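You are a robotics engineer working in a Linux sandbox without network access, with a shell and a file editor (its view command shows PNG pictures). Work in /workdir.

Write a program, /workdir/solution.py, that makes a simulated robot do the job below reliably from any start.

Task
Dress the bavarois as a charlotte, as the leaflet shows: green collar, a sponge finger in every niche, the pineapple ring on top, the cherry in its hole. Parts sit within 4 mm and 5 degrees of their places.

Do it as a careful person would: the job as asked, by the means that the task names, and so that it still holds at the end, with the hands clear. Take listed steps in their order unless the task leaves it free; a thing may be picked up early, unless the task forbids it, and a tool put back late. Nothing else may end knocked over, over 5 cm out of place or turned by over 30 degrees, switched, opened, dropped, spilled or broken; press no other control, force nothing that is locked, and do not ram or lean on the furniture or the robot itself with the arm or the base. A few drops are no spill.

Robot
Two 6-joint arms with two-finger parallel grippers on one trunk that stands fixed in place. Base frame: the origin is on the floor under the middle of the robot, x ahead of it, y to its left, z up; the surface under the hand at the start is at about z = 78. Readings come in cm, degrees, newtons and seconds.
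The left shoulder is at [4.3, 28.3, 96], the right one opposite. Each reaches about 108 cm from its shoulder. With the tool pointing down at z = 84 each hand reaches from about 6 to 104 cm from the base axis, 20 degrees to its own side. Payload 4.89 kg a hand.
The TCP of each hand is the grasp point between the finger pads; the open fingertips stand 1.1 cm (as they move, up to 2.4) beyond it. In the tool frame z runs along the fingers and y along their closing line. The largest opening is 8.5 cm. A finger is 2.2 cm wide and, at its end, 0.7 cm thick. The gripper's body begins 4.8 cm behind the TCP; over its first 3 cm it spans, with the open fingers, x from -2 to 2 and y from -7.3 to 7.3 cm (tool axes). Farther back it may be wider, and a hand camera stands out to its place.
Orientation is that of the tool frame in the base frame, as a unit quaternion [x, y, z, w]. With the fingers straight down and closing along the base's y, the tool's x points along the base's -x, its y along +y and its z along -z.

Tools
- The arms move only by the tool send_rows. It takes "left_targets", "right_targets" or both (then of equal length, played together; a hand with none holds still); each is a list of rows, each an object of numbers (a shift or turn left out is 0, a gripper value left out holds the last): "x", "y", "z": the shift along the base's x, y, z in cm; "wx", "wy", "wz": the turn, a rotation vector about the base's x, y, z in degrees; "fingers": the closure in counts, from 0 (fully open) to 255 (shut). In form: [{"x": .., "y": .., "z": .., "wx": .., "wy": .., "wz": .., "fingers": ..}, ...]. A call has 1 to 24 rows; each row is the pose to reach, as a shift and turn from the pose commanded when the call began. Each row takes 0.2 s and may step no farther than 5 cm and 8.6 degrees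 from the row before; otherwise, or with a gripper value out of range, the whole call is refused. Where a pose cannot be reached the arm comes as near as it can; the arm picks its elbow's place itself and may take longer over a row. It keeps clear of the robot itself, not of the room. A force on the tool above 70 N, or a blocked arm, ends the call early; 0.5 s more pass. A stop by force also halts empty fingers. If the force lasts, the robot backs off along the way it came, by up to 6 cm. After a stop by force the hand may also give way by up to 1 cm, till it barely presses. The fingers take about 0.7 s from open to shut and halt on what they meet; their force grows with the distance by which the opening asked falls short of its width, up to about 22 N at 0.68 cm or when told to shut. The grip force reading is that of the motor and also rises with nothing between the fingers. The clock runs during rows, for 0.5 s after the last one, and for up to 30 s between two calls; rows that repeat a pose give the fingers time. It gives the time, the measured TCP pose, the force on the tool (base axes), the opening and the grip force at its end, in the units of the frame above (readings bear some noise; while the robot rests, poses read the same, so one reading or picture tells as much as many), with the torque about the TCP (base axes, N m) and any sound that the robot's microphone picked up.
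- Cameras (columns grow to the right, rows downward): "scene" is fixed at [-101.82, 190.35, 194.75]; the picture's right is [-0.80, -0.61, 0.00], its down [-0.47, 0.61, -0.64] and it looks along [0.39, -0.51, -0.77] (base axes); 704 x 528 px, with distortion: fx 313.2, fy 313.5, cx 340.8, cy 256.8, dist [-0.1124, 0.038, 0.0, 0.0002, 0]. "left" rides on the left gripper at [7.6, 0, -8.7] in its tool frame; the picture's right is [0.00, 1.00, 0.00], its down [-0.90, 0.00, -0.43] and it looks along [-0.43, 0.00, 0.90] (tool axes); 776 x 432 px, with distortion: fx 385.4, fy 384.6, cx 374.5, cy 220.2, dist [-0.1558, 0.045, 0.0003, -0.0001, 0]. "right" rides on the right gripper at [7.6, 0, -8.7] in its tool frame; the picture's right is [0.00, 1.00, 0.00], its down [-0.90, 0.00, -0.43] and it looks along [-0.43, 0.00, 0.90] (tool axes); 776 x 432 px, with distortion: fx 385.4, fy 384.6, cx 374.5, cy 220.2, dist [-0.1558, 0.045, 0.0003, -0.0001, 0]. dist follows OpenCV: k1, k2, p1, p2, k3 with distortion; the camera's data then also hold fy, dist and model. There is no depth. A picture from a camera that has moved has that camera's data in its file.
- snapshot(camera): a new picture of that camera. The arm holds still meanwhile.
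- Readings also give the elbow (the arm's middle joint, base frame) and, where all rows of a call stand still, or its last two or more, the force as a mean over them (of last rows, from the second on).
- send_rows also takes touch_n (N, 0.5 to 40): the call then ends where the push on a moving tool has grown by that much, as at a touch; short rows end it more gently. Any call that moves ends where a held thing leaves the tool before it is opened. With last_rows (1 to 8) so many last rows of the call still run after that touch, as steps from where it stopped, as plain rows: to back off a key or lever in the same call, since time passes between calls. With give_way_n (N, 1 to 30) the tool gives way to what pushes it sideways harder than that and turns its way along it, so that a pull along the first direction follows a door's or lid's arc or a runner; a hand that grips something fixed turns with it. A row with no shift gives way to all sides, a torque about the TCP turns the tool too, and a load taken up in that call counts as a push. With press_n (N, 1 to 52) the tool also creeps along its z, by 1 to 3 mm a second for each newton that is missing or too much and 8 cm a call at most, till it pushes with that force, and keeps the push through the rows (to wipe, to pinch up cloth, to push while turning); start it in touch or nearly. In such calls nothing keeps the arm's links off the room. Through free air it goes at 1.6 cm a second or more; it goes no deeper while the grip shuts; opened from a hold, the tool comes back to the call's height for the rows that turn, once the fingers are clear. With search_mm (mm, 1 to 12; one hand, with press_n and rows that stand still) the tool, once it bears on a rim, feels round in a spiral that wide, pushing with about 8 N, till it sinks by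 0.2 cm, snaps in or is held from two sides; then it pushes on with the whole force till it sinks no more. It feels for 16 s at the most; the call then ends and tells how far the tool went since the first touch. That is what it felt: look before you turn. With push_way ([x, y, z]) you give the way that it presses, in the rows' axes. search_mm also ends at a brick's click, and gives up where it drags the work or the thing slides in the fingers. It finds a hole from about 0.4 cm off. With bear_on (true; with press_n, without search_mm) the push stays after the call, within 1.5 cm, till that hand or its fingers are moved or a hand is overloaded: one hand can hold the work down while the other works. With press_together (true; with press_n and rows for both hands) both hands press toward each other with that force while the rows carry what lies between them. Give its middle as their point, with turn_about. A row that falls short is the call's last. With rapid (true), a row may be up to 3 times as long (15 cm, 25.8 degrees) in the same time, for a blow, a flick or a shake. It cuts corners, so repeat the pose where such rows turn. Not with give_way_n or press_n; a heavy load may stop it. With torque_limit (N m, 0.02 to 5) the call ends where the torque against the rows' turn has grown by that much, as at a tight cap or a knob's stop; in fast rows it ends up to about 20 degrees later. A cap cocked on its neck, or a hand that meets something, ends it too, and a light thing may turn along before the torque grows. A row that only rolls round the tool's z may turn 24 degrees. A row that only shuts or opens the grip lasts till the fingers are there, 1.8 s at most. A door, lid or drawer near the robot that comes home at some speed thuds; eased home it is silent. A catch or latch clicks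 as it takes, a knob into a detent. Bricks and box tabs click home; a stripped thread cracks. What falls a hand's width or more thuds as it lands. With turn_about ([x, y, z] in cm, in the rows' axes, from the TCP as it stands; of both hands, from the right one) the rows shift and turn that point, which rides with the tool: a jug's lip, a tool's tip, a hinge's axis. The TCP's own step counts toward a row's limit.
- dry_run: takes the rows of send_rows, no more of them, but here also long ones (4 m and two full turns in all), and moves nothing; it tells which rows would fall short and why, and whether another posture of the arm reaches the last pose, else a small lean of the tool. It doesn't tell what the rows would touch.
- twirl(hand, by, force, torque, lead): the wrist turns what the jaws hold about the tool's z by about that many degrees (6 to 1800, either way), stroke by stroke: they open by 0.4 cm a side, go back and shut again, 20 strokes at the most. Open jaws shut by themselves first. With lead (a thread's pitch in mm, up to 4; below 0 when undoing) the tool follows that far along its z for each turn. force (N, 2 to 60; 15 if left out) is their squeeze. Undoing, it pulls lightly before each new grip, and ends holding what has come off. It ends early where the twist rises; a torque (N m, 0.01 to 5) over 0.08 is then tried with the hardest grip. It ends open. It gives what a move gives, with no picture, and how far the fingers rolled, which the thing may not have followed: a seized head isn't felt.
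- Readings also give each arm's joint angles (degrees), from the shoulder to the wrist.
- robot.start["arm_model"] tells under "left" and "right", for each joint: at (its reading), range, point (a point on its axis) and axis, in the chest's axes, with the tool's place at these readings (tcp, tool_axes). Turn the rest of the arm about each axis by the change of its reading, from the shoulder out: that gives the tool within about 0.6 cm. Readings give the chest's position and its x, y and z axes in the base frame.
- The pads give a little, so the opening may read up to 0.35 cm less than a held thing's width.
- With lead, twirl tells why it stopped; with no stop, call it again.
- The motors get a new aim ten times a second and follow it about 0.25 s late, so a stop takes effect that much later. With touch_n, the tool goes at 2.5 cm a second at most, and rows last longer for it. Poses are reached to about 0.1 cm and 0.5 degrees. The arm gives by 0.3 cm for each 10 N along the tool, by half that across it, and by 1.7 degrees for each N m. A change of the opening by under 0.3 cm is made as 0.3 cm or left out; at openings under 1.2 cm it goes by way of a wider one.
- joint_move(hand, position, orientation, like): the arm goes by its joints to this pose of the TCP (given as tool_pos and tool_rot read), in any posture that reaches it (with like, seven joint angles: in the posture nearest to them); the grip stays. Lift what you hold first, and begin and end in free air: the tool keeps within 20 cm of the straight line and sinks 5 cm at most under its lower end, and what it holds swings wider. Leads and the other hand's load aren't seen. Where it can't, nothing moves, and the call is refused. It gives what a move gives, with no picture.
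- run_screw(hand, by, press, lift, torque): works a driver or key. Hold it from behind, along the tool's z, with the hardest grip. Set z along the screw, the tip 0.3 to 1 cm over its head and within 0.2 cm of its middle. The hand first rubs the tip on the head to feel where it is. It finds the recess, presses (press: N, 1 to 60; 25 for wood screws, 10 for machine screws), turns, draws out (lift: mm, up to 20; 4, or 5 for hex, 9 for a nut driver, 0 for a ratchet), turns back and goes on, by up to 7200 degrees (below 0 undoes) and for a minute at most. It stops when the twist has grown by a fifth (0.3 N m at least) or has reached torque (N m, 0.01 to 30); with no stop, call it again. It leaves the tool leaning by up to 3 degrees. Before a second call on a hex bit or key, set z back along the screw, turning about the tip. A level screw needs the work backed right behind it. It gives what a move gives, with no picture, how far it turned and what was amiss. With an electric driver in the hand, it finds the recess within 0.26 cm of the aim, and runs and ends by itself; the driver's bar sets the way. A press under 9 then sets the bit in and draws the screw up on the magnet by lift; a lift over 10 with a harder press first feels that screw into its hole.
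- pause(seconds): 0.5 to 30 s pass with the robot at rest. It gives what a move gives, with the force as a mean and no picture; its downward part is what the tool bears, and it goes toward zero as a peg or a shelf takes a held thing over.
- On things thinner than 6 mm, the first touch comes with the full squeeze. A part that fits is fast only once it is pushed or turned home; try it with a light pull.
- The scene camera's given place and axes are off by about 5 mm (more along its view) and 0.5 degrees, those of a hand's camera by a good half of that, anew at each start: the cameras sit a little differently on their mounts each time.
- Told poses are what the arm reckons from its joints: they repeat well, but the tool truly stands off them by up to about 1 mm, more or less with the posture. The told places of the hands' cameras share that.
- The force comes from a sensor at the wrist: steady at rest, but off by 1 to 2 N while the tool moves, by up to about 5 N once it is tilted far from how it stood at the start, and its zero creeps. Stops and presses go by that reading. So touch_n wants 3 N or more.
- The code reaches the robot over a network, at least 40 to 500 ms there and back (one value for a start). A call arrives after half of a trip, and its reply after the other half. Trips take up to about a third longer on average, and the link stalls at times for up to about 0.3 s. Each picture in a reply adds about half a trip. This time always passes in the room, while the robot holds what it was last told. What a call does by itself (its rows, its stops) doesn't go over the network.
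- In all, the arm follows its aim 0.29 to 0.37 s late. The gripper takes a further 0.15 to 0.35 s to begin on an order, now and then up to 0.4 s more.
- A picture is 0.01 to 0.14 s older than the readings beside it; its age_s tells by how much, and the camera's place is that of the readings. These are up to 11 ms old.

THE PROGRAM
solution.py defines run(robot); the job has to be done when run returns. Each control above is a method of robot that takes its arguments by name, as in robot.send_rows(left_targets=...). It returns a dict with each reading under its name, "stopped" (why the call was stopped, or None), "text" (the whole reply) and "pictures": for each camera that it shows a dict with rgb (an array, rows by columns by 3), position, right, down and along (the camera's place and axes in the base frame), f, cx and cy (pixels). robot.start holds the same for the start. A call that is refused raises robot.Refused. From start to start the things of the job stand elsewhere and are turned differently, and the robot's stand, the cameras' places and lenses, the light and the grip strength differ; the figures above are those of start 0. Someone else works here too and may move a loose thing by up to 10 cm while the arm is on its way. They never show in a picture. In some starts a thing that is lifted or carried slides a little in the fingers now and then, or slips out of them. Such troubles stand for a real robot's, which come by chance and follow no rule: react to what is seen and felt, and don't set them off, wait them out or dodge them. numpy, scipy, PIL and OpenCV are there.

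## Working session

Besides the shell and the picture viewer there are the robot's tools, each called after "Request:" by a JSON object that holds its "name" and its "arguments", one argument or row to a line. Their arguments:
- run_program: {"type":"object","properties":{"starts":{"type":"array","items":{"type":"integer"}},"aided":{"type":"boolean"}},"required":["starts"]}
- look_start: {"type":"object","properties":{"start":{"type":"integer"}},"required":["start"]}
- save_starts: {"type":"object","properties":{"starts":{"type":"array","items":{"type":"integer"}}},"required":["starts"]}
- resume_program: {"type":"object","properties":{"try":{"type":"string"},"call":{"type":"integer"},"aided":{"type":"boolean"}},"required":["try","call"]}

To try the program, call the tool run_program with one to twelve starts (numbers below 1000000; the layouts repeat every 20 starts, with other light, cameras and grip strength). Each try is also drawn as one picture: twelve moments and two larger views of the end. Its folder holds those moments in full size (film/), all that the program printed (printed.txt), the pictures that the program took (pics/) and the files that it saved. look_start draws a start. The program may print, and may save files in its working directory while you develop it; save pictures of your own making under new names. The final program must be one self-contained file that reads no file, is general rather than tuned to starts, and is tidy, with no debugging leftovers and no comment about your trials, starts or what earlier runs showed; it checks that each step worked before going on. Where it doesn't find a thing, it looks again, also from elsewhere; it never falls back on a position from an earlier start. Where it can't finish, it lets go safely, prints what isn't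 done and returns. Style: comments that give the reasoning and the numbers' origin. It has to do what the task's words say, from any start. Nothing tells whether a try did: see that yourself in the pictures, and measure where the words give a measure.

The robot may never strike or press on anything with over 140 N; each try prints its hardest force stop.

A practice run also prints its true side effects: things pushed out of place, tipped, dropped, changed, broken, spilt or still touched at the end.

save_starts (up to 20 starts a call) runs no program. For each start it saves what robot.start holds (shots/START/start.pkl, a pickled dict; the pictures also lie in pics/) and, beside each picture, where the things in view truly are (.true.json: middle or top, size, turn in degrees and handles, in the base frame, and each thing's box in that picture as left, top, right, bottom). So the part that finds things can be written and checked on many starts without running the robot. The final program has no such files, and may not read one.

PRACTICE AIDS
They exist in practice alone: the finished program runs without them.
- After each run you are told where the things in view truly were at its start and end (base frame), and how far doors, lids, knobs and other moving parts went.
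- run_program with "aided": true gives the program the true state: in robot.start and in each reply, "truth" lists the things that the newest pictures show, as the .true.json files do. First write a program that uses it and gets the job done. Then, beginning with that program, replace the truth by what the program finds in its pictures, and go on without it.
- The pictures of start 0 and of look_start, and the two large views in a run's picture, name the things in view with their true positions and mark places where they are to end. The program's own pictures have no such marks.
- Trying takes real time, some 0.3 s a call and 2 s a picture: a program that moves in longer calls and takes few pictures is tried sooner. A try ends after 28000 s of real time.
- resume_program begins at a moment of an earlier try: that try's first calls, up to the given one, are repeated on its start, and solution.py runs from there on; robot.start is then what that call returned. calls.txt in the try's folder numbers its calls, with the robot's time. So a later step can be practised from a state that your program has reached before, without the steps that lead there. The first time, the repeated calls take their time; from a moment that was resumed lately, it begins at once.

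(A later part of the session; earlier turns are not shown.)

```bash
cd /workdir && ls && wc -l src/*.py && cat mk.sh devtail.py && cat src/p1_geometry.py src/p2_vision.py
```

```text
__pycache__
a.png
b.png
cal2.pkl
cal9.pkl
cals.pkl
col.py
devtail.py
dishgeo.py
ex1.py
ex2.py
ex3.py
ex4.py
ex5.py
ex6.py
ex7.py
geo.py
hook1.py
hook2.py
lib0.py
lib1.py
m0.png
m1.png
m2.png
m3.png
mk.sh
mont.py
off.py
pics
runs
shots
sn.py
solution.py
src
start0
sub.py
t1.py
t10.py
t11.py
t12.py
t13.py
t14.py
t15.py
t16.py
t2.py
t3.py
t4.py
t5.py
t6.py
t7.py
t8.py
t9.py
tab.py
  134 src/p1_geometry.py
  344 src/p2_vision.py
   71 src/p3_find.py
  120 src/p4_hand.py
  570 src/p5_job.py
 1239 total
#!/bin/bash
# mk.sh [extra.py]: development build; mk.sh final: the plain program
cd /workdir
if [ "$1" = final ]; then cat src/p[1-9]_*.py > solution.py; else cat src/p[1-9]_*.py $1 devtail.py > solution.py; fi
python -m py_compile solution.py && wc -l solution.py


# ================= development harness =================
import pickle as _pk, time as _time, traceback as _tb
np.set_printoptions(precision=2, suppress=True, linewidth=250)
_LOG = open('log.txt', 'w'); _S = dict(n=0, truth=[], t=0, all={}, job=None, moved={})
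def _log(*a): print(f"{_S['t']:6.1f}", *a, file=_LOG, flush=True)
_NAMES = {'collar': 'green collar', 'pineapple ring': 'pineapple ring', 'cherry': 'cocktail cherry', 'sponge finger': 'sponge finger'}
def _true(name, near):
    c = [t for t in _S['truth'] if t['name'] == name]
    if not c: return ''
    t = min(c, key=lambda t: np.linalg.norm(np.array(t['centre']) - near)); d = near - np.array(t['centre'])
    if name in ('bavarois dish', 'biscuit holder'): d = d[:2]
    return f" [err {d} yaw {t['yaw']} tilt {t['tilt']}]"
def _fmt(w):
    if isinstance(w, Fit): return f"fit({w.pose.p} yaw {w.pose.yaw:.1f} tilt {w.pose.tilt:.1f} sup {w.support:.2f} n {w.count})"
    if isinstance(w, Pose): return f"P({w.p} ax {w.axis})"
    if isinstance(w, Hand): return f"{w.side}(w {w.opening} f {w.squeeze})"
    if isinstance(w, Part): return w.name
    if isinstance(w, list) and w and isinstance(w[0], View): return f"{len(w)}v"
    if isinstance(w, float): return f"{w:.2f}"
    return str(w)
def note(*words):
    f = [w for w in words if isinstance(w, Fit)]; p = [w for w in words if isinstance(w, Part)]; extra = ''
    name = _NAMES[p[0].name] if p else {'calibrate': 'bavarois dish', 'track': 'bavarois dish', 'holder': 'biscuit holder', 'holder check': 'biscuit holder', 'slot': 'sponge finger', 'niche': 'sponge finger'}.get(words[0])
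    if f and name: extra = _true(name, f[0].pose.p)
    if words[0] == 'calibrate': extra += f" mount {words[1].camera.error.p} {turn_of(words[1].camera.error.R)}"
    if words[0] == 'bearings':
        j = _S['job']; extra = f"dish {_fmt(j.dish)} {j.dish.yaw:.0f} holder {_fmt(j.holder)} {j.holder.yaw:.0f} " + ' '.join(f"{k} {v.p}" for k, v in j.places.items())
    _log(f"#{_S['n']}", *map(_fmt, words), extra)
    if words[0] == 'setback':
        _S['sb'] = _S.get('sb', 0) + 1
        if _S['sb'] > globals().get('MAXSB', 4): raise _Quit()
    if words[0] == 'cherry' and 'HOOK' in globals(): HOOK(_S['job'], *words[1:])
class _Quit(Exception): pass
class _Spy:
    def __init__(s, r): s.r = r; s.start = r.start; s.Refused = r.Refused; s.last = r.start
    def __getattr__(s, k):
        def call(**kw):
            out = getattr(s.r, k)(**kw); _S['t'] = out.get('time_s', _S['t']); _S['truth'] = out.get('truth') or []
            for t in _S['truth']:
                if t['name'] in ('bavarois dish', 'biscuit holder', 'green collar', 'pineapple ring', 'cocktail cherry'):
                    o = _S['all'].get(t['name']); _S['all'][t['name']] = t; j = _S['job']
                    if o and j.left.source is None and j.right.source is None and np.linalg.norm(np.subtract(o['centre'], t['centre'])) > 0.6: _log('   MOVED', t['name'], o['centre'], t['centre'], t['tilt'])
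            if k == 'snapshot':
                _S['n'] += 1; h = kw['camera']; hand = getattr(_S['job'], h); j = _S['job']
                p = dict(out['pictures'][h]); p['rgb'] = cv2.imencode('.png', p['rgb'], [cv2.IMWRITE_PNG_COMPRESSION, 1])[1]
                _pk.dump(dict(hand=h, picture=p, truth=_S['truth'], opening=hand.opening, error=(hand.camera.error.p, hand.camera.error.R), on_tool=(hand.camera.on_tool.p, hand.camera.on_tool.R), woods=hand.camera.woods,
                              dish=None if j.dish is None else (j.dish.p, j.dish.R), holder=None if j.holder is None else (j.holder.p, j.holder.R), filled=j.filled, stock=j.stock, seated=j.seated), open(f"v{_S['n']:03}.pkl", 'wb'))
            else:
                for h in ('left', 'right'):
                    rows = kw.get(h + '_targets')
                    if rows and (out['stopped'] or 'heard' in out or (len(rows) == 1 and out[h + '_finger_force'] > 0.3)):
                        _log('   call', h, len(rows), rows[-1].get('fingers'), out[h + '_tool_pos'], 'w', out[h + '_width'], 'f', out[h + '_finger_force'], 'F', out[h + '_force'], (out['stopped'] or '')[:75], out.get('heard', ''))
            return out
        return call
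def run(robot):
    t0 = _time.process_time(); job = _S['job'] = Charlotte(_Spy(robot))
    try: MAIN(job) if 'MAIN' in globals() else job.dress()
    except _Quit: print('dev quit')
    except Exception: _tb.print_exc(file=_LOG); _LOG.flush(); raise
    _log('END cpu', round(_time.process_time() - t0), 'pics', _S['n'])
"""Dress a bavarois as a charlotte.

The steps follow the leaflet: collar, pineapple ring, ten sponge fingers, cherry.
Things are found by colour in the hand cameras' pictures and then measured by
fitting their outlines to the edges seen there.  Lengths are in cm, angles in
degrees, forces in N, and places in the base frame unless said otherwise.
"""
from collections import namedtuple

import cv2
import numpy as np
from scipy.spatial.transform import Rotation

# ----------------------------------------------------------------------------
# The kit, as measured in the hand cameras' pictures.  Heights count from a
# thing's foot for dish and holder, and from its middle for the parts.
# ----------------------------------------------------------------------------
TABLE_Z = 78.0                  # as the robot's description gives it; refined by the dish
PLATE_R, PLATE_Z = 8.95, 0.9
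WALL_R, WALL_Z = 7.6, 3.4       # the low wall that takes the collar
LEDGE_Z = 2.8                   # the collar's seat; the niches' pockets open in it
POCKET_OUT, POCKET_HALF, POCKET_Z = 6.5, 1.4, 0.9
NICHE_R, NICHES = 5.75, 10
CREAM_R, CREAM_EDGE_Z, CREAM_Z = 5.02, 6.67, 6.9   # the bavarois: flats, outline, top
COLLAR_IN, COLLAR_OUT, COLLAR_H = 6.8, 7.05, 2.2
RING_IN, RING_OUT, RING_H = 1.22, 3.68, 1.2
SPONGE_W, SPONGE_T, SPONGE_H = 2.6, 1.2, 8.5
SPONGE_DOME = 1.4               # a sponge finger's top is round, its foot cut flat
# Radius and height of the cherry's profile, from its flat foot to its cap.
CHERRY_PROFILE = ((0.5, -1.0), (0.95, -0.6), (1.1, 0.0), (0.9, 0.7), (0.35, 1.0))
HOLDER_SIZE = (23.2, 10.4, 3.0)
SLOT_Z = 0.8
SLOTS = [(4.6 * i, 2.8 * j) for i in range(-2, 3) for j in (-1, 1)]

X, Y, Z = np.eye(3)


# ----------------------------------------------------------------------------
# Geometry
# ----------------------------------------------------------------------------
def turn(vector):
    """The rotation matrix of a rotation vector in degrees."""
    return Rotation.from_rotvec(np.asarray(vector, float), degrees=True).as_matrix()


def turn_of(matrix):
    return Rotation.from_matrix(matrix).as_rotvec(degrees=True)


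def unit(vector):
    return vector / (np.linalg.norm(vector, axis=-1, keepdims=True) + 1e-12)


def wrap(angle, period=360.0):
    return (angle + period / 2) % period - period / 2


def bearing(vector):
    return float(np.degrees(np.arctan2(vector[1], vector[0])))


def swing(source, target):
    """The shortest turn that takes one direction to another."""
    axis = np.cross(source, target)
    angle = np.degrees(np.arctan2(np.linalg.norm(axis), np.dot(source, target)))
    return turn(angle * unit(axis if axis.any() else np.cross(source, [0.6, 0.8, 0.0])))


def circle(radius, z, count):
    angle = np.linspace(0, 2 * np.pi, count, endpoint=False)
    return np.c_[radius * np.cos(angle), radius * np.sin(angle), np.full(count, z)]


def corners(xs, ys, zs):
    return np.array([(x, y, z) for x in xs for y in ys for z in zs], float)


class Pose:
    """A place p and axes R; calling it takes points from its frame to its parent's."""

    def __init__(self, p=(0, 0, 0), R=np.eye(3)):
        self.p, self.R = np.array(p, float), np.array(R, float)

    def __call__(self, points):
        return np.asarray(points, float) @ self.R.T + self.p

    def __matmul__(self, other):
        return Pose(self(other.p), self.R @ other.R)

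    def inverse(self):
        return Pose(-self.p @ self.R, self.R.T)

    def moved(self, shift, rotation=(0, 0, 0)):
        """Shifted and turned about its own origin, both in the parent's axes."""
        return Pose(self.p + shift, turn(rotation) @ self.R)

    def raised(self, height):
        return self.moved(height * Z)

    @property
    def axis(self):
        return self.R[:, 2]

    @property
    def tilt(self):
        return float(np.degrees(np.arccos(np.clip(self.R[2, 2], -1, 1))))

    @property
    def yaw(self):
        return bearing(self.R[:, 0])


def pointing_down(yaw=0.0, pitch=0.0):
    """Tool axes.  At yaw 0 the jaws close along y and the camera is on the robot's
    side; a positive pitch swings the fingers away from the camera's side."""
    return turn(yaw * Z) @ turn(-pitch * Y) @ turn(180 * Y)


def fingertip(opening):
    """How far the fingertips stand beyond the TCP: they swing on 5.75 cm links,
    from 1.1 cm when open to 2.45 cm when nearly shut."""
    return np.sqrt(5.75 ** 2 - (opening / 2 - 0.56) ** 2) - 3.3


def jaw_solids(opening):
    """Convex solids in the tool frame that hold the jaws and their links."""
    half, tip = opening / 2, fingertip(opening)
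    pad = np.vstack([corners((-1.1, 1.1), (half, half + 0.7), (tip,)),
                     corners((-1.1, 1.1), (half, half + 1.4), (tip - 1.2, tip - 3.6))])
    links = np.vstack([corners((-1.4, 1.4), (half, half + 2.9), (tip - 3.6, tip - 5.0)),
                       corners((-2.0, 2.0), (0.5, min(half + 5.4, 7.3)), (-5.5,))])
    return [solid * (1, side, 1) for solid in (pad, links) for side in (1, -1)]


# ----------------------------------------------------------------------------
# Pictures
# ----------------------------------------------------------------------------
# Colours are told by a = (R - G) / mean and b = (G - B) / mean, which shadows
# leave alone.  The table's wood serves as the grey card and is brought to WOOD.
WOOD = np.array([1.22, 1.06, 0.72])
TABLE_PATCH = corners(range(56, 80), range(-35, 25), (TABLE_Z,))    # well clear of the floor
HUES = {"wood": (0.16, 0.34), "grey": (0.01, 0.09), "cream": (0.05, 0.35),
        "slate": (-0.15, -0.05), "teal": (-0.27, 0.03), "sponge": (0.30, 0.52)}


def camera_pose(picture):
    axes = np.array([picture["right"], picture["down"], picture["along"]], float).T
    return Pose(picture["position"], Rotation.from_matrix(axes).as_matrix())


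class Camera:
    """What is known of one hand's camera."""

    def __init__(self, picture, tool):
        self.on_tool = tool.inverse() @ camera_pose(picture)   # as told
        self.error = Pose()                                    # of that, found on the dish
        self.woods = []

    def gains(self, pixels):
        """White balance, from the wood among these pixels and those of earlier pictures."""
        r, g, b = np.log(pixels + 2).T
        wood = pixels[(abs(r - g - 0.16) < 0.13) & (abs(g - b - 0.45) < 0.2) & (pixels[:, 0] < 245)]
        if len(wood) > 100:
            self.woods.append(np.median(wood / wood.mean(1, keepdims=True), 0))
        return WOOD / np.median(self.woods, 0) if self.woods else np.ones(3)


class View:
    """One picture, with where it was taken from and its colour maps."""

    def __init__(self, picture, camera, opening):
        self.camera = camera
        self.told = camera_pose(picture)
        self.tool = self.told @ camera.on_tool.inverse()
        self.focal = np.array([picture["f"], picture.get("fy", picture["f"])])
        self.centre = np.array([picture["cx"], picture["cy"]])
        self.dist = picture.get("dist", np.zeros(5))
        rgb = cv2.GaussianBlur(np.float32(picture["rgb"]), (0, 0), 0.8)
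        self.size = rgb.shape[:2]
        self.blind = self.cover([self.tool(solid) for solid in jaw_solids(opening)], 5)
        table = self.project(TABLE_PATCH)
        columns, rows = np.int32(table[self.unhidden(table)]).T
        rgb = rgb * np.float32(camera.gains(rgb[rows, columns])) + 3.0   # 3 tames the grain
        mean = rgb.mean(2)
        self.a = (rgb[..., 0] - rgb[..., 1]) / mean
        self.b = (rgb[..., 1] - rgb[..., 2]) / mean
        self.light = np.log(mean)
        self.cues = {}

    @property
    def eye(self):
        return self.told @ self.camera.error

    def project(self, points):
        q = self.eye.inverse()(points)
        x, y = np.moveaxis(q[..., :2] / np.maximum(q[..., 2:], 0.5), -1, 0)
        k1, k2, p1, p2, k3 = self.dist
        rr = np.minimum(x * x + y * y, 3.0)      # the lens model means nothing farther out
        gain = 1 + rr * (k1 + rr * (k2 + rr * k3))
        return self.centre + self.focal * np.stack(
            [x * gain + 2 * p1 * x * y + p2 * (rr + 2 * x * x),
             y * gain + 2 * p2 * x * y + p1 * (rr + 2 * y * y)], -1)

    def cover(self, solids, margin=2):
        """The mask of the pixels that these convex solids hide."""
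        mask = np.zeros(self.size, np.uint8)
        for solid in solids:
            hull = cv2.convexHull(np.int32(np.round(self.project(solid))))
            cv2.fillConvexPoly(mask, hull, 1)
        return cv2.dilate(mask, np.ones((2 * margin + 1,) * 2, np.uint8))

    def sample(self, image, pixels, outside=0.0):
        pixels = np.float32(pixels)
        flat = pixels.reshape(len(pixels), -1, 2) if pixels.size else None
        if flat is None:
            return np.zeros(pixels.shape[:-1])
        return cv2.remap(image, flat, None, cv2.INTER_LINEAR, borderMode=cv2.BORDER_CONSTANT,
                         borderValue=outside).reshape(pixels.shape[:-1])

    def unhidden(self, pixels, mask=0):
        return self.sample(np.float32(self.blind | mask), pixels, outside=1) == 0

    def cue(self, name):
        """A map that is higher on the thing of that colour than on what lies round it."""
        if name not in self.cues:
            a, b = self.a, self.b
            if name in HUES:
                value = -np.hypot(a - HUES[name][0], b - HUES[name][1])
            else:
                value = {"green": lambda: np.minimum(-a, b),
                         "yellow": lambda: np.minimum(a + b, b),
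                         "lit yellow": lambda: self.cue("yellow") + 0.4 * self.light,
                         "red": lambda: np.minimum(a, a + b) - np.maximum(b, 0),
                         "pale": lambda: 0.3 * self.light + self.cue("cream"),
                         "cool": lambda: -a - b,
                         "dark": lambda: -0.4 * self.light}[name]()
            self.cues[name] = np.float32(value)
        return self.cues[name]

    def likeness(self, names):
        """From 0 to 1, how surely each pixel has one of these colours."""
        ramps = {"green": (0.12, 0.3), "yellow": (0.5, 0.7), "red": (0.3, 0.6)}
        maps = []
        for name in names:
            low, high = ramps.get(name, (-0.19, -0.11))
            maps.append(np.clip((self.cue(name) - low) / (high - low), 0, 1))
        return np.max(maps, 0)


# ----------------------------------------------------------------------------
# Outlines.  A shape is a function of a view and a pose that gives its visible
# edges as a list of (points in its own frame, outward normals in the picture,
# the cue that falls across them).
# ----------------------------------------------------------------------------
def silhouette(view, pose, solid, spacing=5.0):
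    """Points every few pixels on the outline of a convex solid, and their normals."""
    pixels = view.project(pose(solid))
    order = cv2.convexHull(np.float32(pixels), returnPoints=False).ravel()
    order = np.r_[order, order[0]]
    run = np.r_[0, np.cumsum(np.linalg.norm(np.diff(pixels[order], axis=0), axis=1))]
    marks = np.linspace(0, run[-1], int(np.clip(run[-1] / spacing, 24, 240)), endpoint=False)
    points = np.stack([np.interp(marks, run, column) for column in solid[order].T], 1)
    pixels = view.project(pose(points))
    along = unit(np.roll(pixels, -1, 0) - np.roll(pixels, 1, 0))
    return points, np.c_[along[:, 1], -along[:, 0]]


def level_edge(view, pose, points, outward):
    """The picture's normals of an edge that is level in the shape's own frame."""
    pixels = view.project(pose(points))
    along = unit(view.project(pose(points + 0.05 * np.cross(Z, outward))) - pixels)
    normals = np.c_[along[:, 1], -along[:, 0]]
    side = np.sum(normals * (view.project(pose(points + 0.05 * outward)) - pixels), 1)
    return points, normals * np.sign(side)[:, None]


def facing(view, pose, points, normals):
    """The cosine between a surface's normals and the way to the camera."""
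    return np.sum(unit(pose.inverse()(view.eye.p) - points) * normals, -1)


def sight_radius(view, pose, points, z):
    """How far from the shape's axis the lines of sight to these points pass height z."""
    eye = pose.inverse()(view.eye.p)
    share = (z - points[:, 2:]) / (eye[2] - points[:, 2:])
    return np.linalg.norm((points + share * (eye - points))[:, :2], axis=1)


def edge(view, pose, outline, cue, hidden=0, keep=True):
    points, normals = outline
    keep = keep & view.unhidden(view.project(pose(points)), hidden)
    return points[keep], normals[keep], cue


def tube_solid(radius, low, high):
    return np.vstack([circle(radius, low, 60), circle(radius, high, 60)])


def tube_shape(inner, outer, height, cue, hole_cue, unclear=(0, 0), solids=()):
    """A flat ring.  Where its wall faces the camera by a cosine within the unclear range,
    the edge is left out."""
    def shape(view, pose):
        def clear(points, side):
            cosine = facing(view, pose, points, side * unit(points * (1, 1, 0)))
            return (cosine <= unclear[0]) | (cosine > unclear[1])

        hidden = view.cover(solids)
        outline = silhouette(view, pose, tube_solid(outer, -height / 2, height / 2))
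        edges = [edge(view, pose, outline, cue, hidden, clear(outline[0], 1))]
        for z in (height / 2, -height / 2):
            # The hole's outline is made of the parts of each rim that show through the other.
            rim = circle(inner, z, int(20 + 10 * inner))
            edges.append(edge(view, pose, level_edge(view, pose, rim, -unit(rim * (1, 1, 0))), hole_cue,
                              hidden, (sight_radius(view, pose, rim, -z) < inner) & clear(rim, -1)))
        return edges
    return shape


def collar_shape(seated_in=None):
    """At a grazing angle the collar's gold stripe would pass for its edge.
    In the dish only its upper rim shows, where the wall faces away."""
    if seated_in is None:
        return tube_shape(COLLAR_IN, COLLAR_OUT, COLLAR_H, "green", "green", (-0.1, 0.4))
    return tube_shape(COLLAR_IN, COLLAR_OUT, COLLAR_H, "green", "green", (-0.1, 1), [seated_in(CREAM)])


def convex_shape(solid, cue, solids=(), above=-np.inf):
    """A convex thing, seen past other solids and only above a height in its own frame."""
    def shape(view, pose):
        outline = silhouette(view, pose, solid, 3.0)
        return [edge(view, pose, outline, cue, view.cover(solids), outline[0][:, 2] > above)]
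    return shape


def sponge_solid():
    """Its section lies between an ellipse and a box."""
    x, y, _ = circle(1, 0, 24).T
    section = np.c_[np.sign(x) * abs(x) ** 0.6 * SPONGE_W / 2,
                    np.sign(y) * abs(y) ** 0.6 * SPONGE_T / 2, np.ones(24)]
    dome = [section * (np.cos(t), np.cos(t), SPONGE_H / 2 - SPONGE_DOME * (1 - np.sin(t)))
            for t in np.linspace(0, 1.45, 7)]
    return np.vstack(dome + [section * (1, 1, -SPONGE_H / 2)])


SPONGE = sponge_solid()
CHERRY = np.vstack([circle(r, z, 32) for r, z in CHERRY_PROFILE])
BALL = np.vstack([circle(np.cos(t), np.sin(t), 32) for t in np.linspace(-1.5, 1.5, 17)])
RING = tube_solid(RING_OUT, -RING_H / 2, RING_H / 2)
CREAM = np.vstack([circle(CREAM_R / np.cos(np.pi / NICHES), z, NICHES) @ turn(180 / NICHES * Z)
                   for z in (LEDGE_Z, CREAM_Z)])


def round_the_dish(points, outward):
    """An edge of the first niche, which lies along the dish's x, copied to all niches."""
    turns = [turn(360 / NICHES * k * Z).T for k in range(NICHES)]
    return (np.vstack([points @ each for each in turns]),
            np.vstack([np.tile(outward @ each, (len(points), 1)) for each in turns]))


def dish_shape(solids=()):
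    """The plate's rim, the bavarois' flats and the pockets' mouths."""
    across, depth = np.linspace(-1.1, 1.1, 7), np.linspace(5.35, 6.25, 4)
    flats = round_the_dish(corners((CREAM_R,), across, (CREAM_EDGE_Z,)), X)
    mouths = [round_the_dish(corners((POCKET_OUT,), across, (LEDGE_Z,)), X)] + [
        round_the_dish(corners(depth, (side * POCKET_HALF,), (LEDGE_Z,)), side * Y)
        for side in (1, -1)]
    rim = circle(PLATE_R, PLATE_Z, 120)

    def shape(view, pose):
        hidden = view.cover(solids)
        below = hidden | view.cover([pose(CREAM)]) | cv2.dilate(
            np.uint8(view.likeness(["green"]) > 0.5), np.ones((5, 5), np.uint8))
        wall = view.cover([pose(tube_solid(WALL_R, PLATE_Z, WALL_Z))])
        edges = [edge(view, pose, level_edge(view, pose, rim, unit(rim * (1, 1, 0))), "cool",
                      below | wall),
                 edge(view, pose, level_edge(view, pose, *flats), "pale", hidden,
                      facing(view, pose, *flats) < -0.02)]
        # A pocket's edge is sharp only where its own wall is out of sight below it.
        return edges + [edge(view, pose, level_edge(view, pose, *mouth), "dark", below,
                             (facing(view, pose, *mouth) > 0.03)
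                             & (sight_radius(view, pose, mouth[0], WALL_Z) < 7.0))
                        for mouth in mouths]
    return shape


def holder_shape(solids=()):
    """The edges of the holder's top."""
    length, width, height = HOLDER_SIZE
    along = np.linspace(-0.47, 0.47, 40)
    sides = [(corners(along * length, (side * width / 2,), (height,)), side * Y) for side in (1, -1)]
    sides += [(corners((side * length / 2,), along * width, (height,)), side * X) for side in (1, -1)]

    def shape(view, pose):
        hidden = view.cover(solids)
        # Above a side face that shows, the top's edge has too little contrast.
        return [edge(view, pose, level_edge(view, pose, points, outward), "cool", hidden,
                     facing(view, pose, points, outward) < 0.02) for points, outward in sides]
    return shape


# ----------------------------------------------------------------------------
# Measuring by outlines
# ----------------------------------------------------------------------------
Fit = namedtuple("Fit", "pose support count")
Trace = namedtuple("Trace", "points ways offsets found")
GRAIN = 0.06           # how far edges lie from an outline that fits: a pixel, or a scallop
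# How far a fit may be expected to move a pose: x, y, z, and the turns about them.
FREE = (2, 2, 1, 10, 10, 10)
STANDING = (2, 2, 0.01, 0.01, 0.01, 10)


def trace(view, shape, pose, span):
    """Looks for the sharpest edge within span of each point of a shape's outline.
    Gives the points, the way out across the line of sight, and how far out the edges lie."""
    traces = []
    for points, normals, cue in shape(view, pose):
        points = pose(points)
        pixels = view.project(points)
        slopes = np.stack([np.sum(normals * (view.project(points + 0.01 * way) - pixels), 1)
                           for way in (X, Y, Z)], 1) / 0.01
        reach = max(2.5, span * view.focal[0] / np.linalg.norm(pose.p - view.eye.p))
        steps = np.arange(-reach - 1, reach + 1.01, 0.5)
        line = pixels[:, None] + normals[:, None] * steps[:, None]
        beside = np.c_[normals[:, 1], -normals[:, 0]][:, None]
        profile = sum(view.sample(view.cue(cue), line + k * beside, np.nan) for k in (-1.2, 0, 1.2))
        fall = np.nan_to_num(profile[:, :-4] - profile[:, 4:]) / 3      # over two pixels
        best = np.argmax(fall, 1)
        inner = np.clip(best, 1, fall.shape[1] - 2)
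        before, peak, after = (fall[np.arange(len(fall)), inner + k] for k in (-1, 0, 1))
        vertex = (before - after) / np.minimum(2 * (before + after - 2 * peak), -1e-6)
        offsets = steps[inner + 2] + 0.5 * np.clip(vertex, -1, 1)
        traces.append((points, unit(slopes), offsets / (np.linalg.norm(slopes, axis=1) + 1e-9),
                       (best == inner) & (peak > 0.035)))      # 0.035: above the grain
    return Trace(*(np.concatenate(part) for part in zip(*traces)))


def fit(shape, pose, views, freedom=FREE, span=0.6, calibrate=False):
    """Moves a pose until the shape's outline lies on the edges in all views.

    One more unknown takes up the blur that makes a thing look a little larger or
    smaller.  With calibrate, the error of the views' camera is found as well."""
    camera, guess = views[0].camera, pose
    # A camera's mount is off by about 3 mm and 0.3 degrees.
    mount = (0.3, 0.3, 0.3, 0.4, 0.4, 0.4) if calibrate else (1e-5,) * 6
    spread = np.r_[freedom, mount, 0.008]
    for width in np.r_[span, np.geomspace(span, 0.18, 12 if calibrate else 6)]:
        rows, offsets = [], []
        for view in views:
            points, ways, offset, found = trace(view, shape, pose, width)
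            eye = view.eye
            rows.append(np.c_[ways, np.radians(np.cross(points - pose.p, ways)),
                              -ways @ eye.R, -np.radians(np.cross(points - eye.p, ways)) @ eye.R,
                              np.ones(len(points))][found])
            offsets.append(offset[found])
        rows, offsets = np.vstack(rows) * spread, np.concatenate(offsets)
        so_far = np.r_[pose.p - guess.p, turn_of(pose.R @ guess.R.T), np.zeros(7)]
        if calibrate:
            so_far[6:12] = np.r_[camera.error.p, turn_of(camera.error.R)]
        step = np.zeros(13)
        for scale in np.geomspace(width, max(1.5 * GRAIN, width / 3), 6):
            weights = (1 / GRAIN / (1 + ((offsets - rows @ step) / scale) ** 2)) ** 2
            step = np.linalg.solve(rows.T * weights @ rows + np.eye(13),
                                   rows.T @ (weights * offsets) - so_far / spread)
        step *= spread
        pose = pose.moved(step[:3], step[3:6])
        if calibrate:
            camera.error = camera.error @ Pose(step[6:9], turn(step[9:12]))
    return judge(shape, pose, views)


def judge(shape, pose, views):
    """Which share of the outline has its edge, in the view where that is least."""
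    traces = [trace(view, shape, pose, 5 * GRAIN) for view in views]
    hits = [each.found & (abs(each.offsets) < 2 * GRAIN) for each in traces]
    shares = [np.mean(each) for each in hits if len(each) >= 10]
    return Fit(pose, float(min(shares, default=0.0)), int(sum(map(np.sum, hits))))
```

```bash
cd /workdir && cat src/p3_find.py src/p4_hand.py
```

```text
# ----------------------------------------------------------------------------
# Finding things by colour
# ----------------------------------------------------------------------------
# A pattern says which colours lie (or, with "no", do not lie) in bands round a
# thing's middle, at a height over it.  For an oblong thing the bands run round a
# box.  The leaflet shows all parts too, but on paper instead of bare ground.
Band = namedtuple("Band", "height inner outer colours weight", defaults=(1.0,))
Pattern = namedtuple("Pattern", "bands box", defaults=(None,))
GROUND = "wood slate teal"
DISH_PATTERN = Pattern([Band(1.5, 7.7, 8.7, "grey cream green"), Band(1.5, 7.7, 8.7, "no wood", 0.5),
                        Band(7.0, 0, 3.3, "cream yellow"), Band(0.5, 10, 11.5, GROUND)])
HOLDER_PATTERN = Pattern([Band(3, -1.6, -0.3, "teal sponge"), Band(3, -4, -0.3, "teal", 0.5),
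                          Band(3, 1.5, 3, "no teal slate")], np.divide(HOLDER_SIZE[:2], 2))
COLLAR_PATTERN = Pattern([Band(0.3, 6.7, 7.1, "near green"), Band(0, 0, 5, "no green"),
                          Band(-1, 9.5, 11, GROUND, 0.5)])
RING_PATTERN = Pattern([Band(0.4, 1.9, 3.2, "yellow"), Band(0, 4.5, 5.5, "no yellow"),
                        Band(0, 5, 7, GROUND, 0.5)])
CHERRY_PATTERN = Pattern([Band(0, 0, 0.7, "red"), Band(0, 1.8, 2.5, "no red"),
                          Band(0, 2, 4, GROUND, 0.5)])
CELL = 0.35
MAP = np.stack(np.meshgrid(np.arange(30, 100, CELL), np.arange(-80, 55, CELL), indexing="ij"), -1)


def plan(view, colours, z):
    """A colour's likeness laid out on the map at height z, and where the view shows that."""
    words = colours.split()
    likeness = view.likeness([word for word in words if word not in ("no", "near")])
    pixels = view.project(np.dstack([MAP, np.full(MAP.shape[:2], z)]))
    if "near" in words:                  # a thin thing counts for 0.6 cm round it
        reach = int(0.6 * view.focal[0] / (view.eye.p[2] - z))
        likeness = cv2.dilate(likeness, cv2.getStructuringElement(cv2.MORPH_ELLIPSE,
                                                                  (2 * reach + 1,) * 2))
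    shown = np.float32(view.unhidden(pixels))
    values = view.sample(likeness, pixels)
    return np.float32(1 - values if "no" in words else values) * shown, shown


def spot(view, pattern, z):
    """The pattern's best matches in a view for a thing at height z, as (score, pose)."""
    plans = [plan(view, band.colours, z + band.height) for band in pattern.bands]
    matches = []
    for yaw in [0] if pattern.box is None else range(0, 180, 8):
        score = 1.0
        for band, (values, shown) in zip(pattern.bands, plans):
            size = int((band.outer + (0 if pattern.box is None else np.hypot(*pattern.box) + 2)) / CELL)
            grid = np.moveaxis(np.mgrid[-size:size + 1, -size:size + 1], 0, -1) * CELL
            if pattern.box is None:
                radius = np.linalg.norm(grid, axis=2)
            else:
                radius = np.max(abs(grid @ turn(yaw * Z)[:2, :2]) - pattern.box, axis=2)
            kernel = np.float32((radius >= band.inner) & (radius <= band.outer))
            total, area = (cv2.filter2D(each, -1, kernel / kernel.sum(),
                                        borderType=cv2.BORDER_CONSTANT) for each in (values, shown))
            # A quarter of a band may be out of sight at no cost.
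            score = score * (1 - band.weight + band.weight * total / np.maximum(area, 0.75))
        score = cv2.GaussianBlur(score, (0, 0), 1.0)
        peaks = (score > 0.3) & (score == cv2.dilate(score, np.ones((15, 15), np.uint8)))
        matches += [(float(score[i, j]), Pose((*MAP[i, j], z), turn(yaw * Z)))
                    for i, j in np.argwhere(peaks)]
    return distinct(matches)


def distinct(matches):
    """Best first, and only the best of those that lie together."""
    kept = []
    for score, pose in sorted(matches, key=lambda match: -match[0]):
        if all(np.linalg.norm((pose.p - other.p)[:2]) > 4 for _, other in kept):
            kept.append((score, pose))
    return kept


# ----------------------------------------------------------------------------
# The hands
# ----------------------------------------------------------------------------
class Setback(Exception):
    """Something did not go as planned; the step may be tried again."""


def counts(opening):
    """The closure that gives an opening: 0 is 8.5 cm, 255 is shut."""
    return int(round(255 * (1 - opening / 8.5)))


def gripper_points(opening):
    """Points on the jaws, the body, the wrist and the camera, in the tool frame."""
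    return np.vstack(jaw_solids(opening) + [circle(4.5, z, 12) for z in (-9, -14, -19, -24)]
                     + [corners((5.5, 9.6), (-3, 0, 3), (-7, -11))])


def tool_yaw(pose):
    return wrap(bearing(pose.R[:, 1]) - 90)


def backed(tool, distance):
    """The tool's pose, drawn back along its fingers."""
    return tool.moved(-distance * tool.axis)


class Hand:
    """One arm with its gripper and camera."""

    def __init__(self, robot, side):
        self.robot, self.side, self.reading = robot, side, robot.start
        self.aim = self.pose           # the commanded pose, from which rows are counted
        self.camera = Camera(robot.start["pictures"][side], self.pose)
        self.shoulder = np.add(robot.start["chest position"],
                               robot.start["arm_model"][side]["point"][0])
        self.source = None             # the tool's pose where it took what it now holds

    @property
    def pose(self):
        return Pose(self.reading[self.side + "_tool_pos"],
                    Rotation.from_quat(self.reading[self.side + "_tool_rot"]).as_matrix())

    @property
    def opening(self):
        return self.reading[self.side + "_width"]

    @property
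    def squeeze(self):
        return self.reading[self.side + "_finger_force"]

    def overreach(self, tool):
        """By how much a pose is too far.  The wrist lies 24.2 cm behind the TCP; the arm's
        two long links make 83.7 cm and its offsets 8.9 cm, of which 2 cm are kept spare."""
        wrist = backed(tool, 24.2).p - self.shoulder
        return np.hypot(*wrist[:2]) - 6.9 - np.sqrt(max(83.7 ** 2 - wrist[2] ** 2, 0))

    def picture(self):
        picture = self.robot.snapshot(camera=self.side)["pictures"][self.side]
        return View(picture, self.camera, self.opening)

    def send(self, rows, **options):
        self.reading = self.robot.send_rows(**{self.side + "_targets": rows}, **options)
        if self.reading["stopped"]:
            self.aim = self.pose
        return not self.reading["stopped"]

    def move(self, goal, step=3.0, touch=None, opening=None):
        """Goes straight to a pose in rows of that step; tells whether it got there."""
        options = {} if touch is None else {"touch_n": touch}
        fingers = {} if opening is None else {"fingers": counts(opening)}
        while True:
            way = np.r_[goal.p - self.aim.p, turn_of(goal.R @ self.aim.R.T)]
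            count = int(max(np.linalg.norm(way[:3]) / step, np.linalg.norm(way[3:]) / 8)) + 1
            # Two more rows at the goal let the arm settle; a call takes 24 at most.
            shares = np.minimum(np.arange(1, min(count + 2, 24) + 1) / count, 1)
            if not self.send([dict(zip(("x", "y", "z", "wx", "wy", "wz"), map(float, way * share)),
                                   **fingers) for share in shares], **options):
                return False
            self.aim = self.aim.moved(way[:3] * shares[-1], way[3:] * shares[-1])
            miss = np.r_[self.pose.p - self.aim.p, turn_of(self.pose.R @ self.aim.R.T)]
            if np.linalg.norm(miss[:3]) > 0.6 or np.linalg.norm(miss[3:]) > 2.5:
                self.aim = self.pose     # a pose that is missed is no longer the commanded one
                return False
            if touch is None:            # in free air the readings keep the sum from drifting
                self.aim = self.aim.moved(0.25 * miss[:3], 0.25 * miss[3:])
            if shares[-1] == 1:
                return True

    def travel(self, goal, height, opening=None):
        """Goes up to a safe height, across, and down to a pose."""
        start = Pose((*self.aim.p[:2], max(self.aim.p[2], height)), self.aim.R)
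        over = Pose((*goal.p[:2], max(goal.p[2], height)), goal.R)
        legs = [start, over, goal]
        if abs(tool_yaw(over) - tool_yaw(start)) > 135:   # the wrist cannot turn round the back
            legs.insert(1, Pose((start.p + over.p) / 2,
                                pointing_down((tool_yaw(over) + tool_yaw(start)) / 2)))
        return all(self.move(leg, opening=opening) for leg in legs
                   if leg is goal and opening is not None or not self.is_at(leg))

    def is_at(self, pose):
        return (np.linalg.norm(pose.p - self.aim.p) < 0.15
                and np.linalg.norm(turn_of(pose.R @ self.aim.R.T)) < 0.6)

    def jaws(self, closure):
        if not self.send([{"fingers": int(closure)}]):
            self.reading = self.robot.pause(seconds=1.0)    # the jaws may still be on their way

    def pinch(self, widest, narrowest, force):
        """Takes hold of a soft thing.  Asked for a millimetre less than the thing's width
        the jaws would press with 20 N, so they try one count (0.33 mm) after another.
        They make no change under 3 mm, hence the step back in between."""
        for closure in range(counts(widest), counts(narrowest) + 1):
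            self.jaws(closure)
            if self.squeeze >= force:
                return True
            self.jaws(closure - 12)
        return False
```

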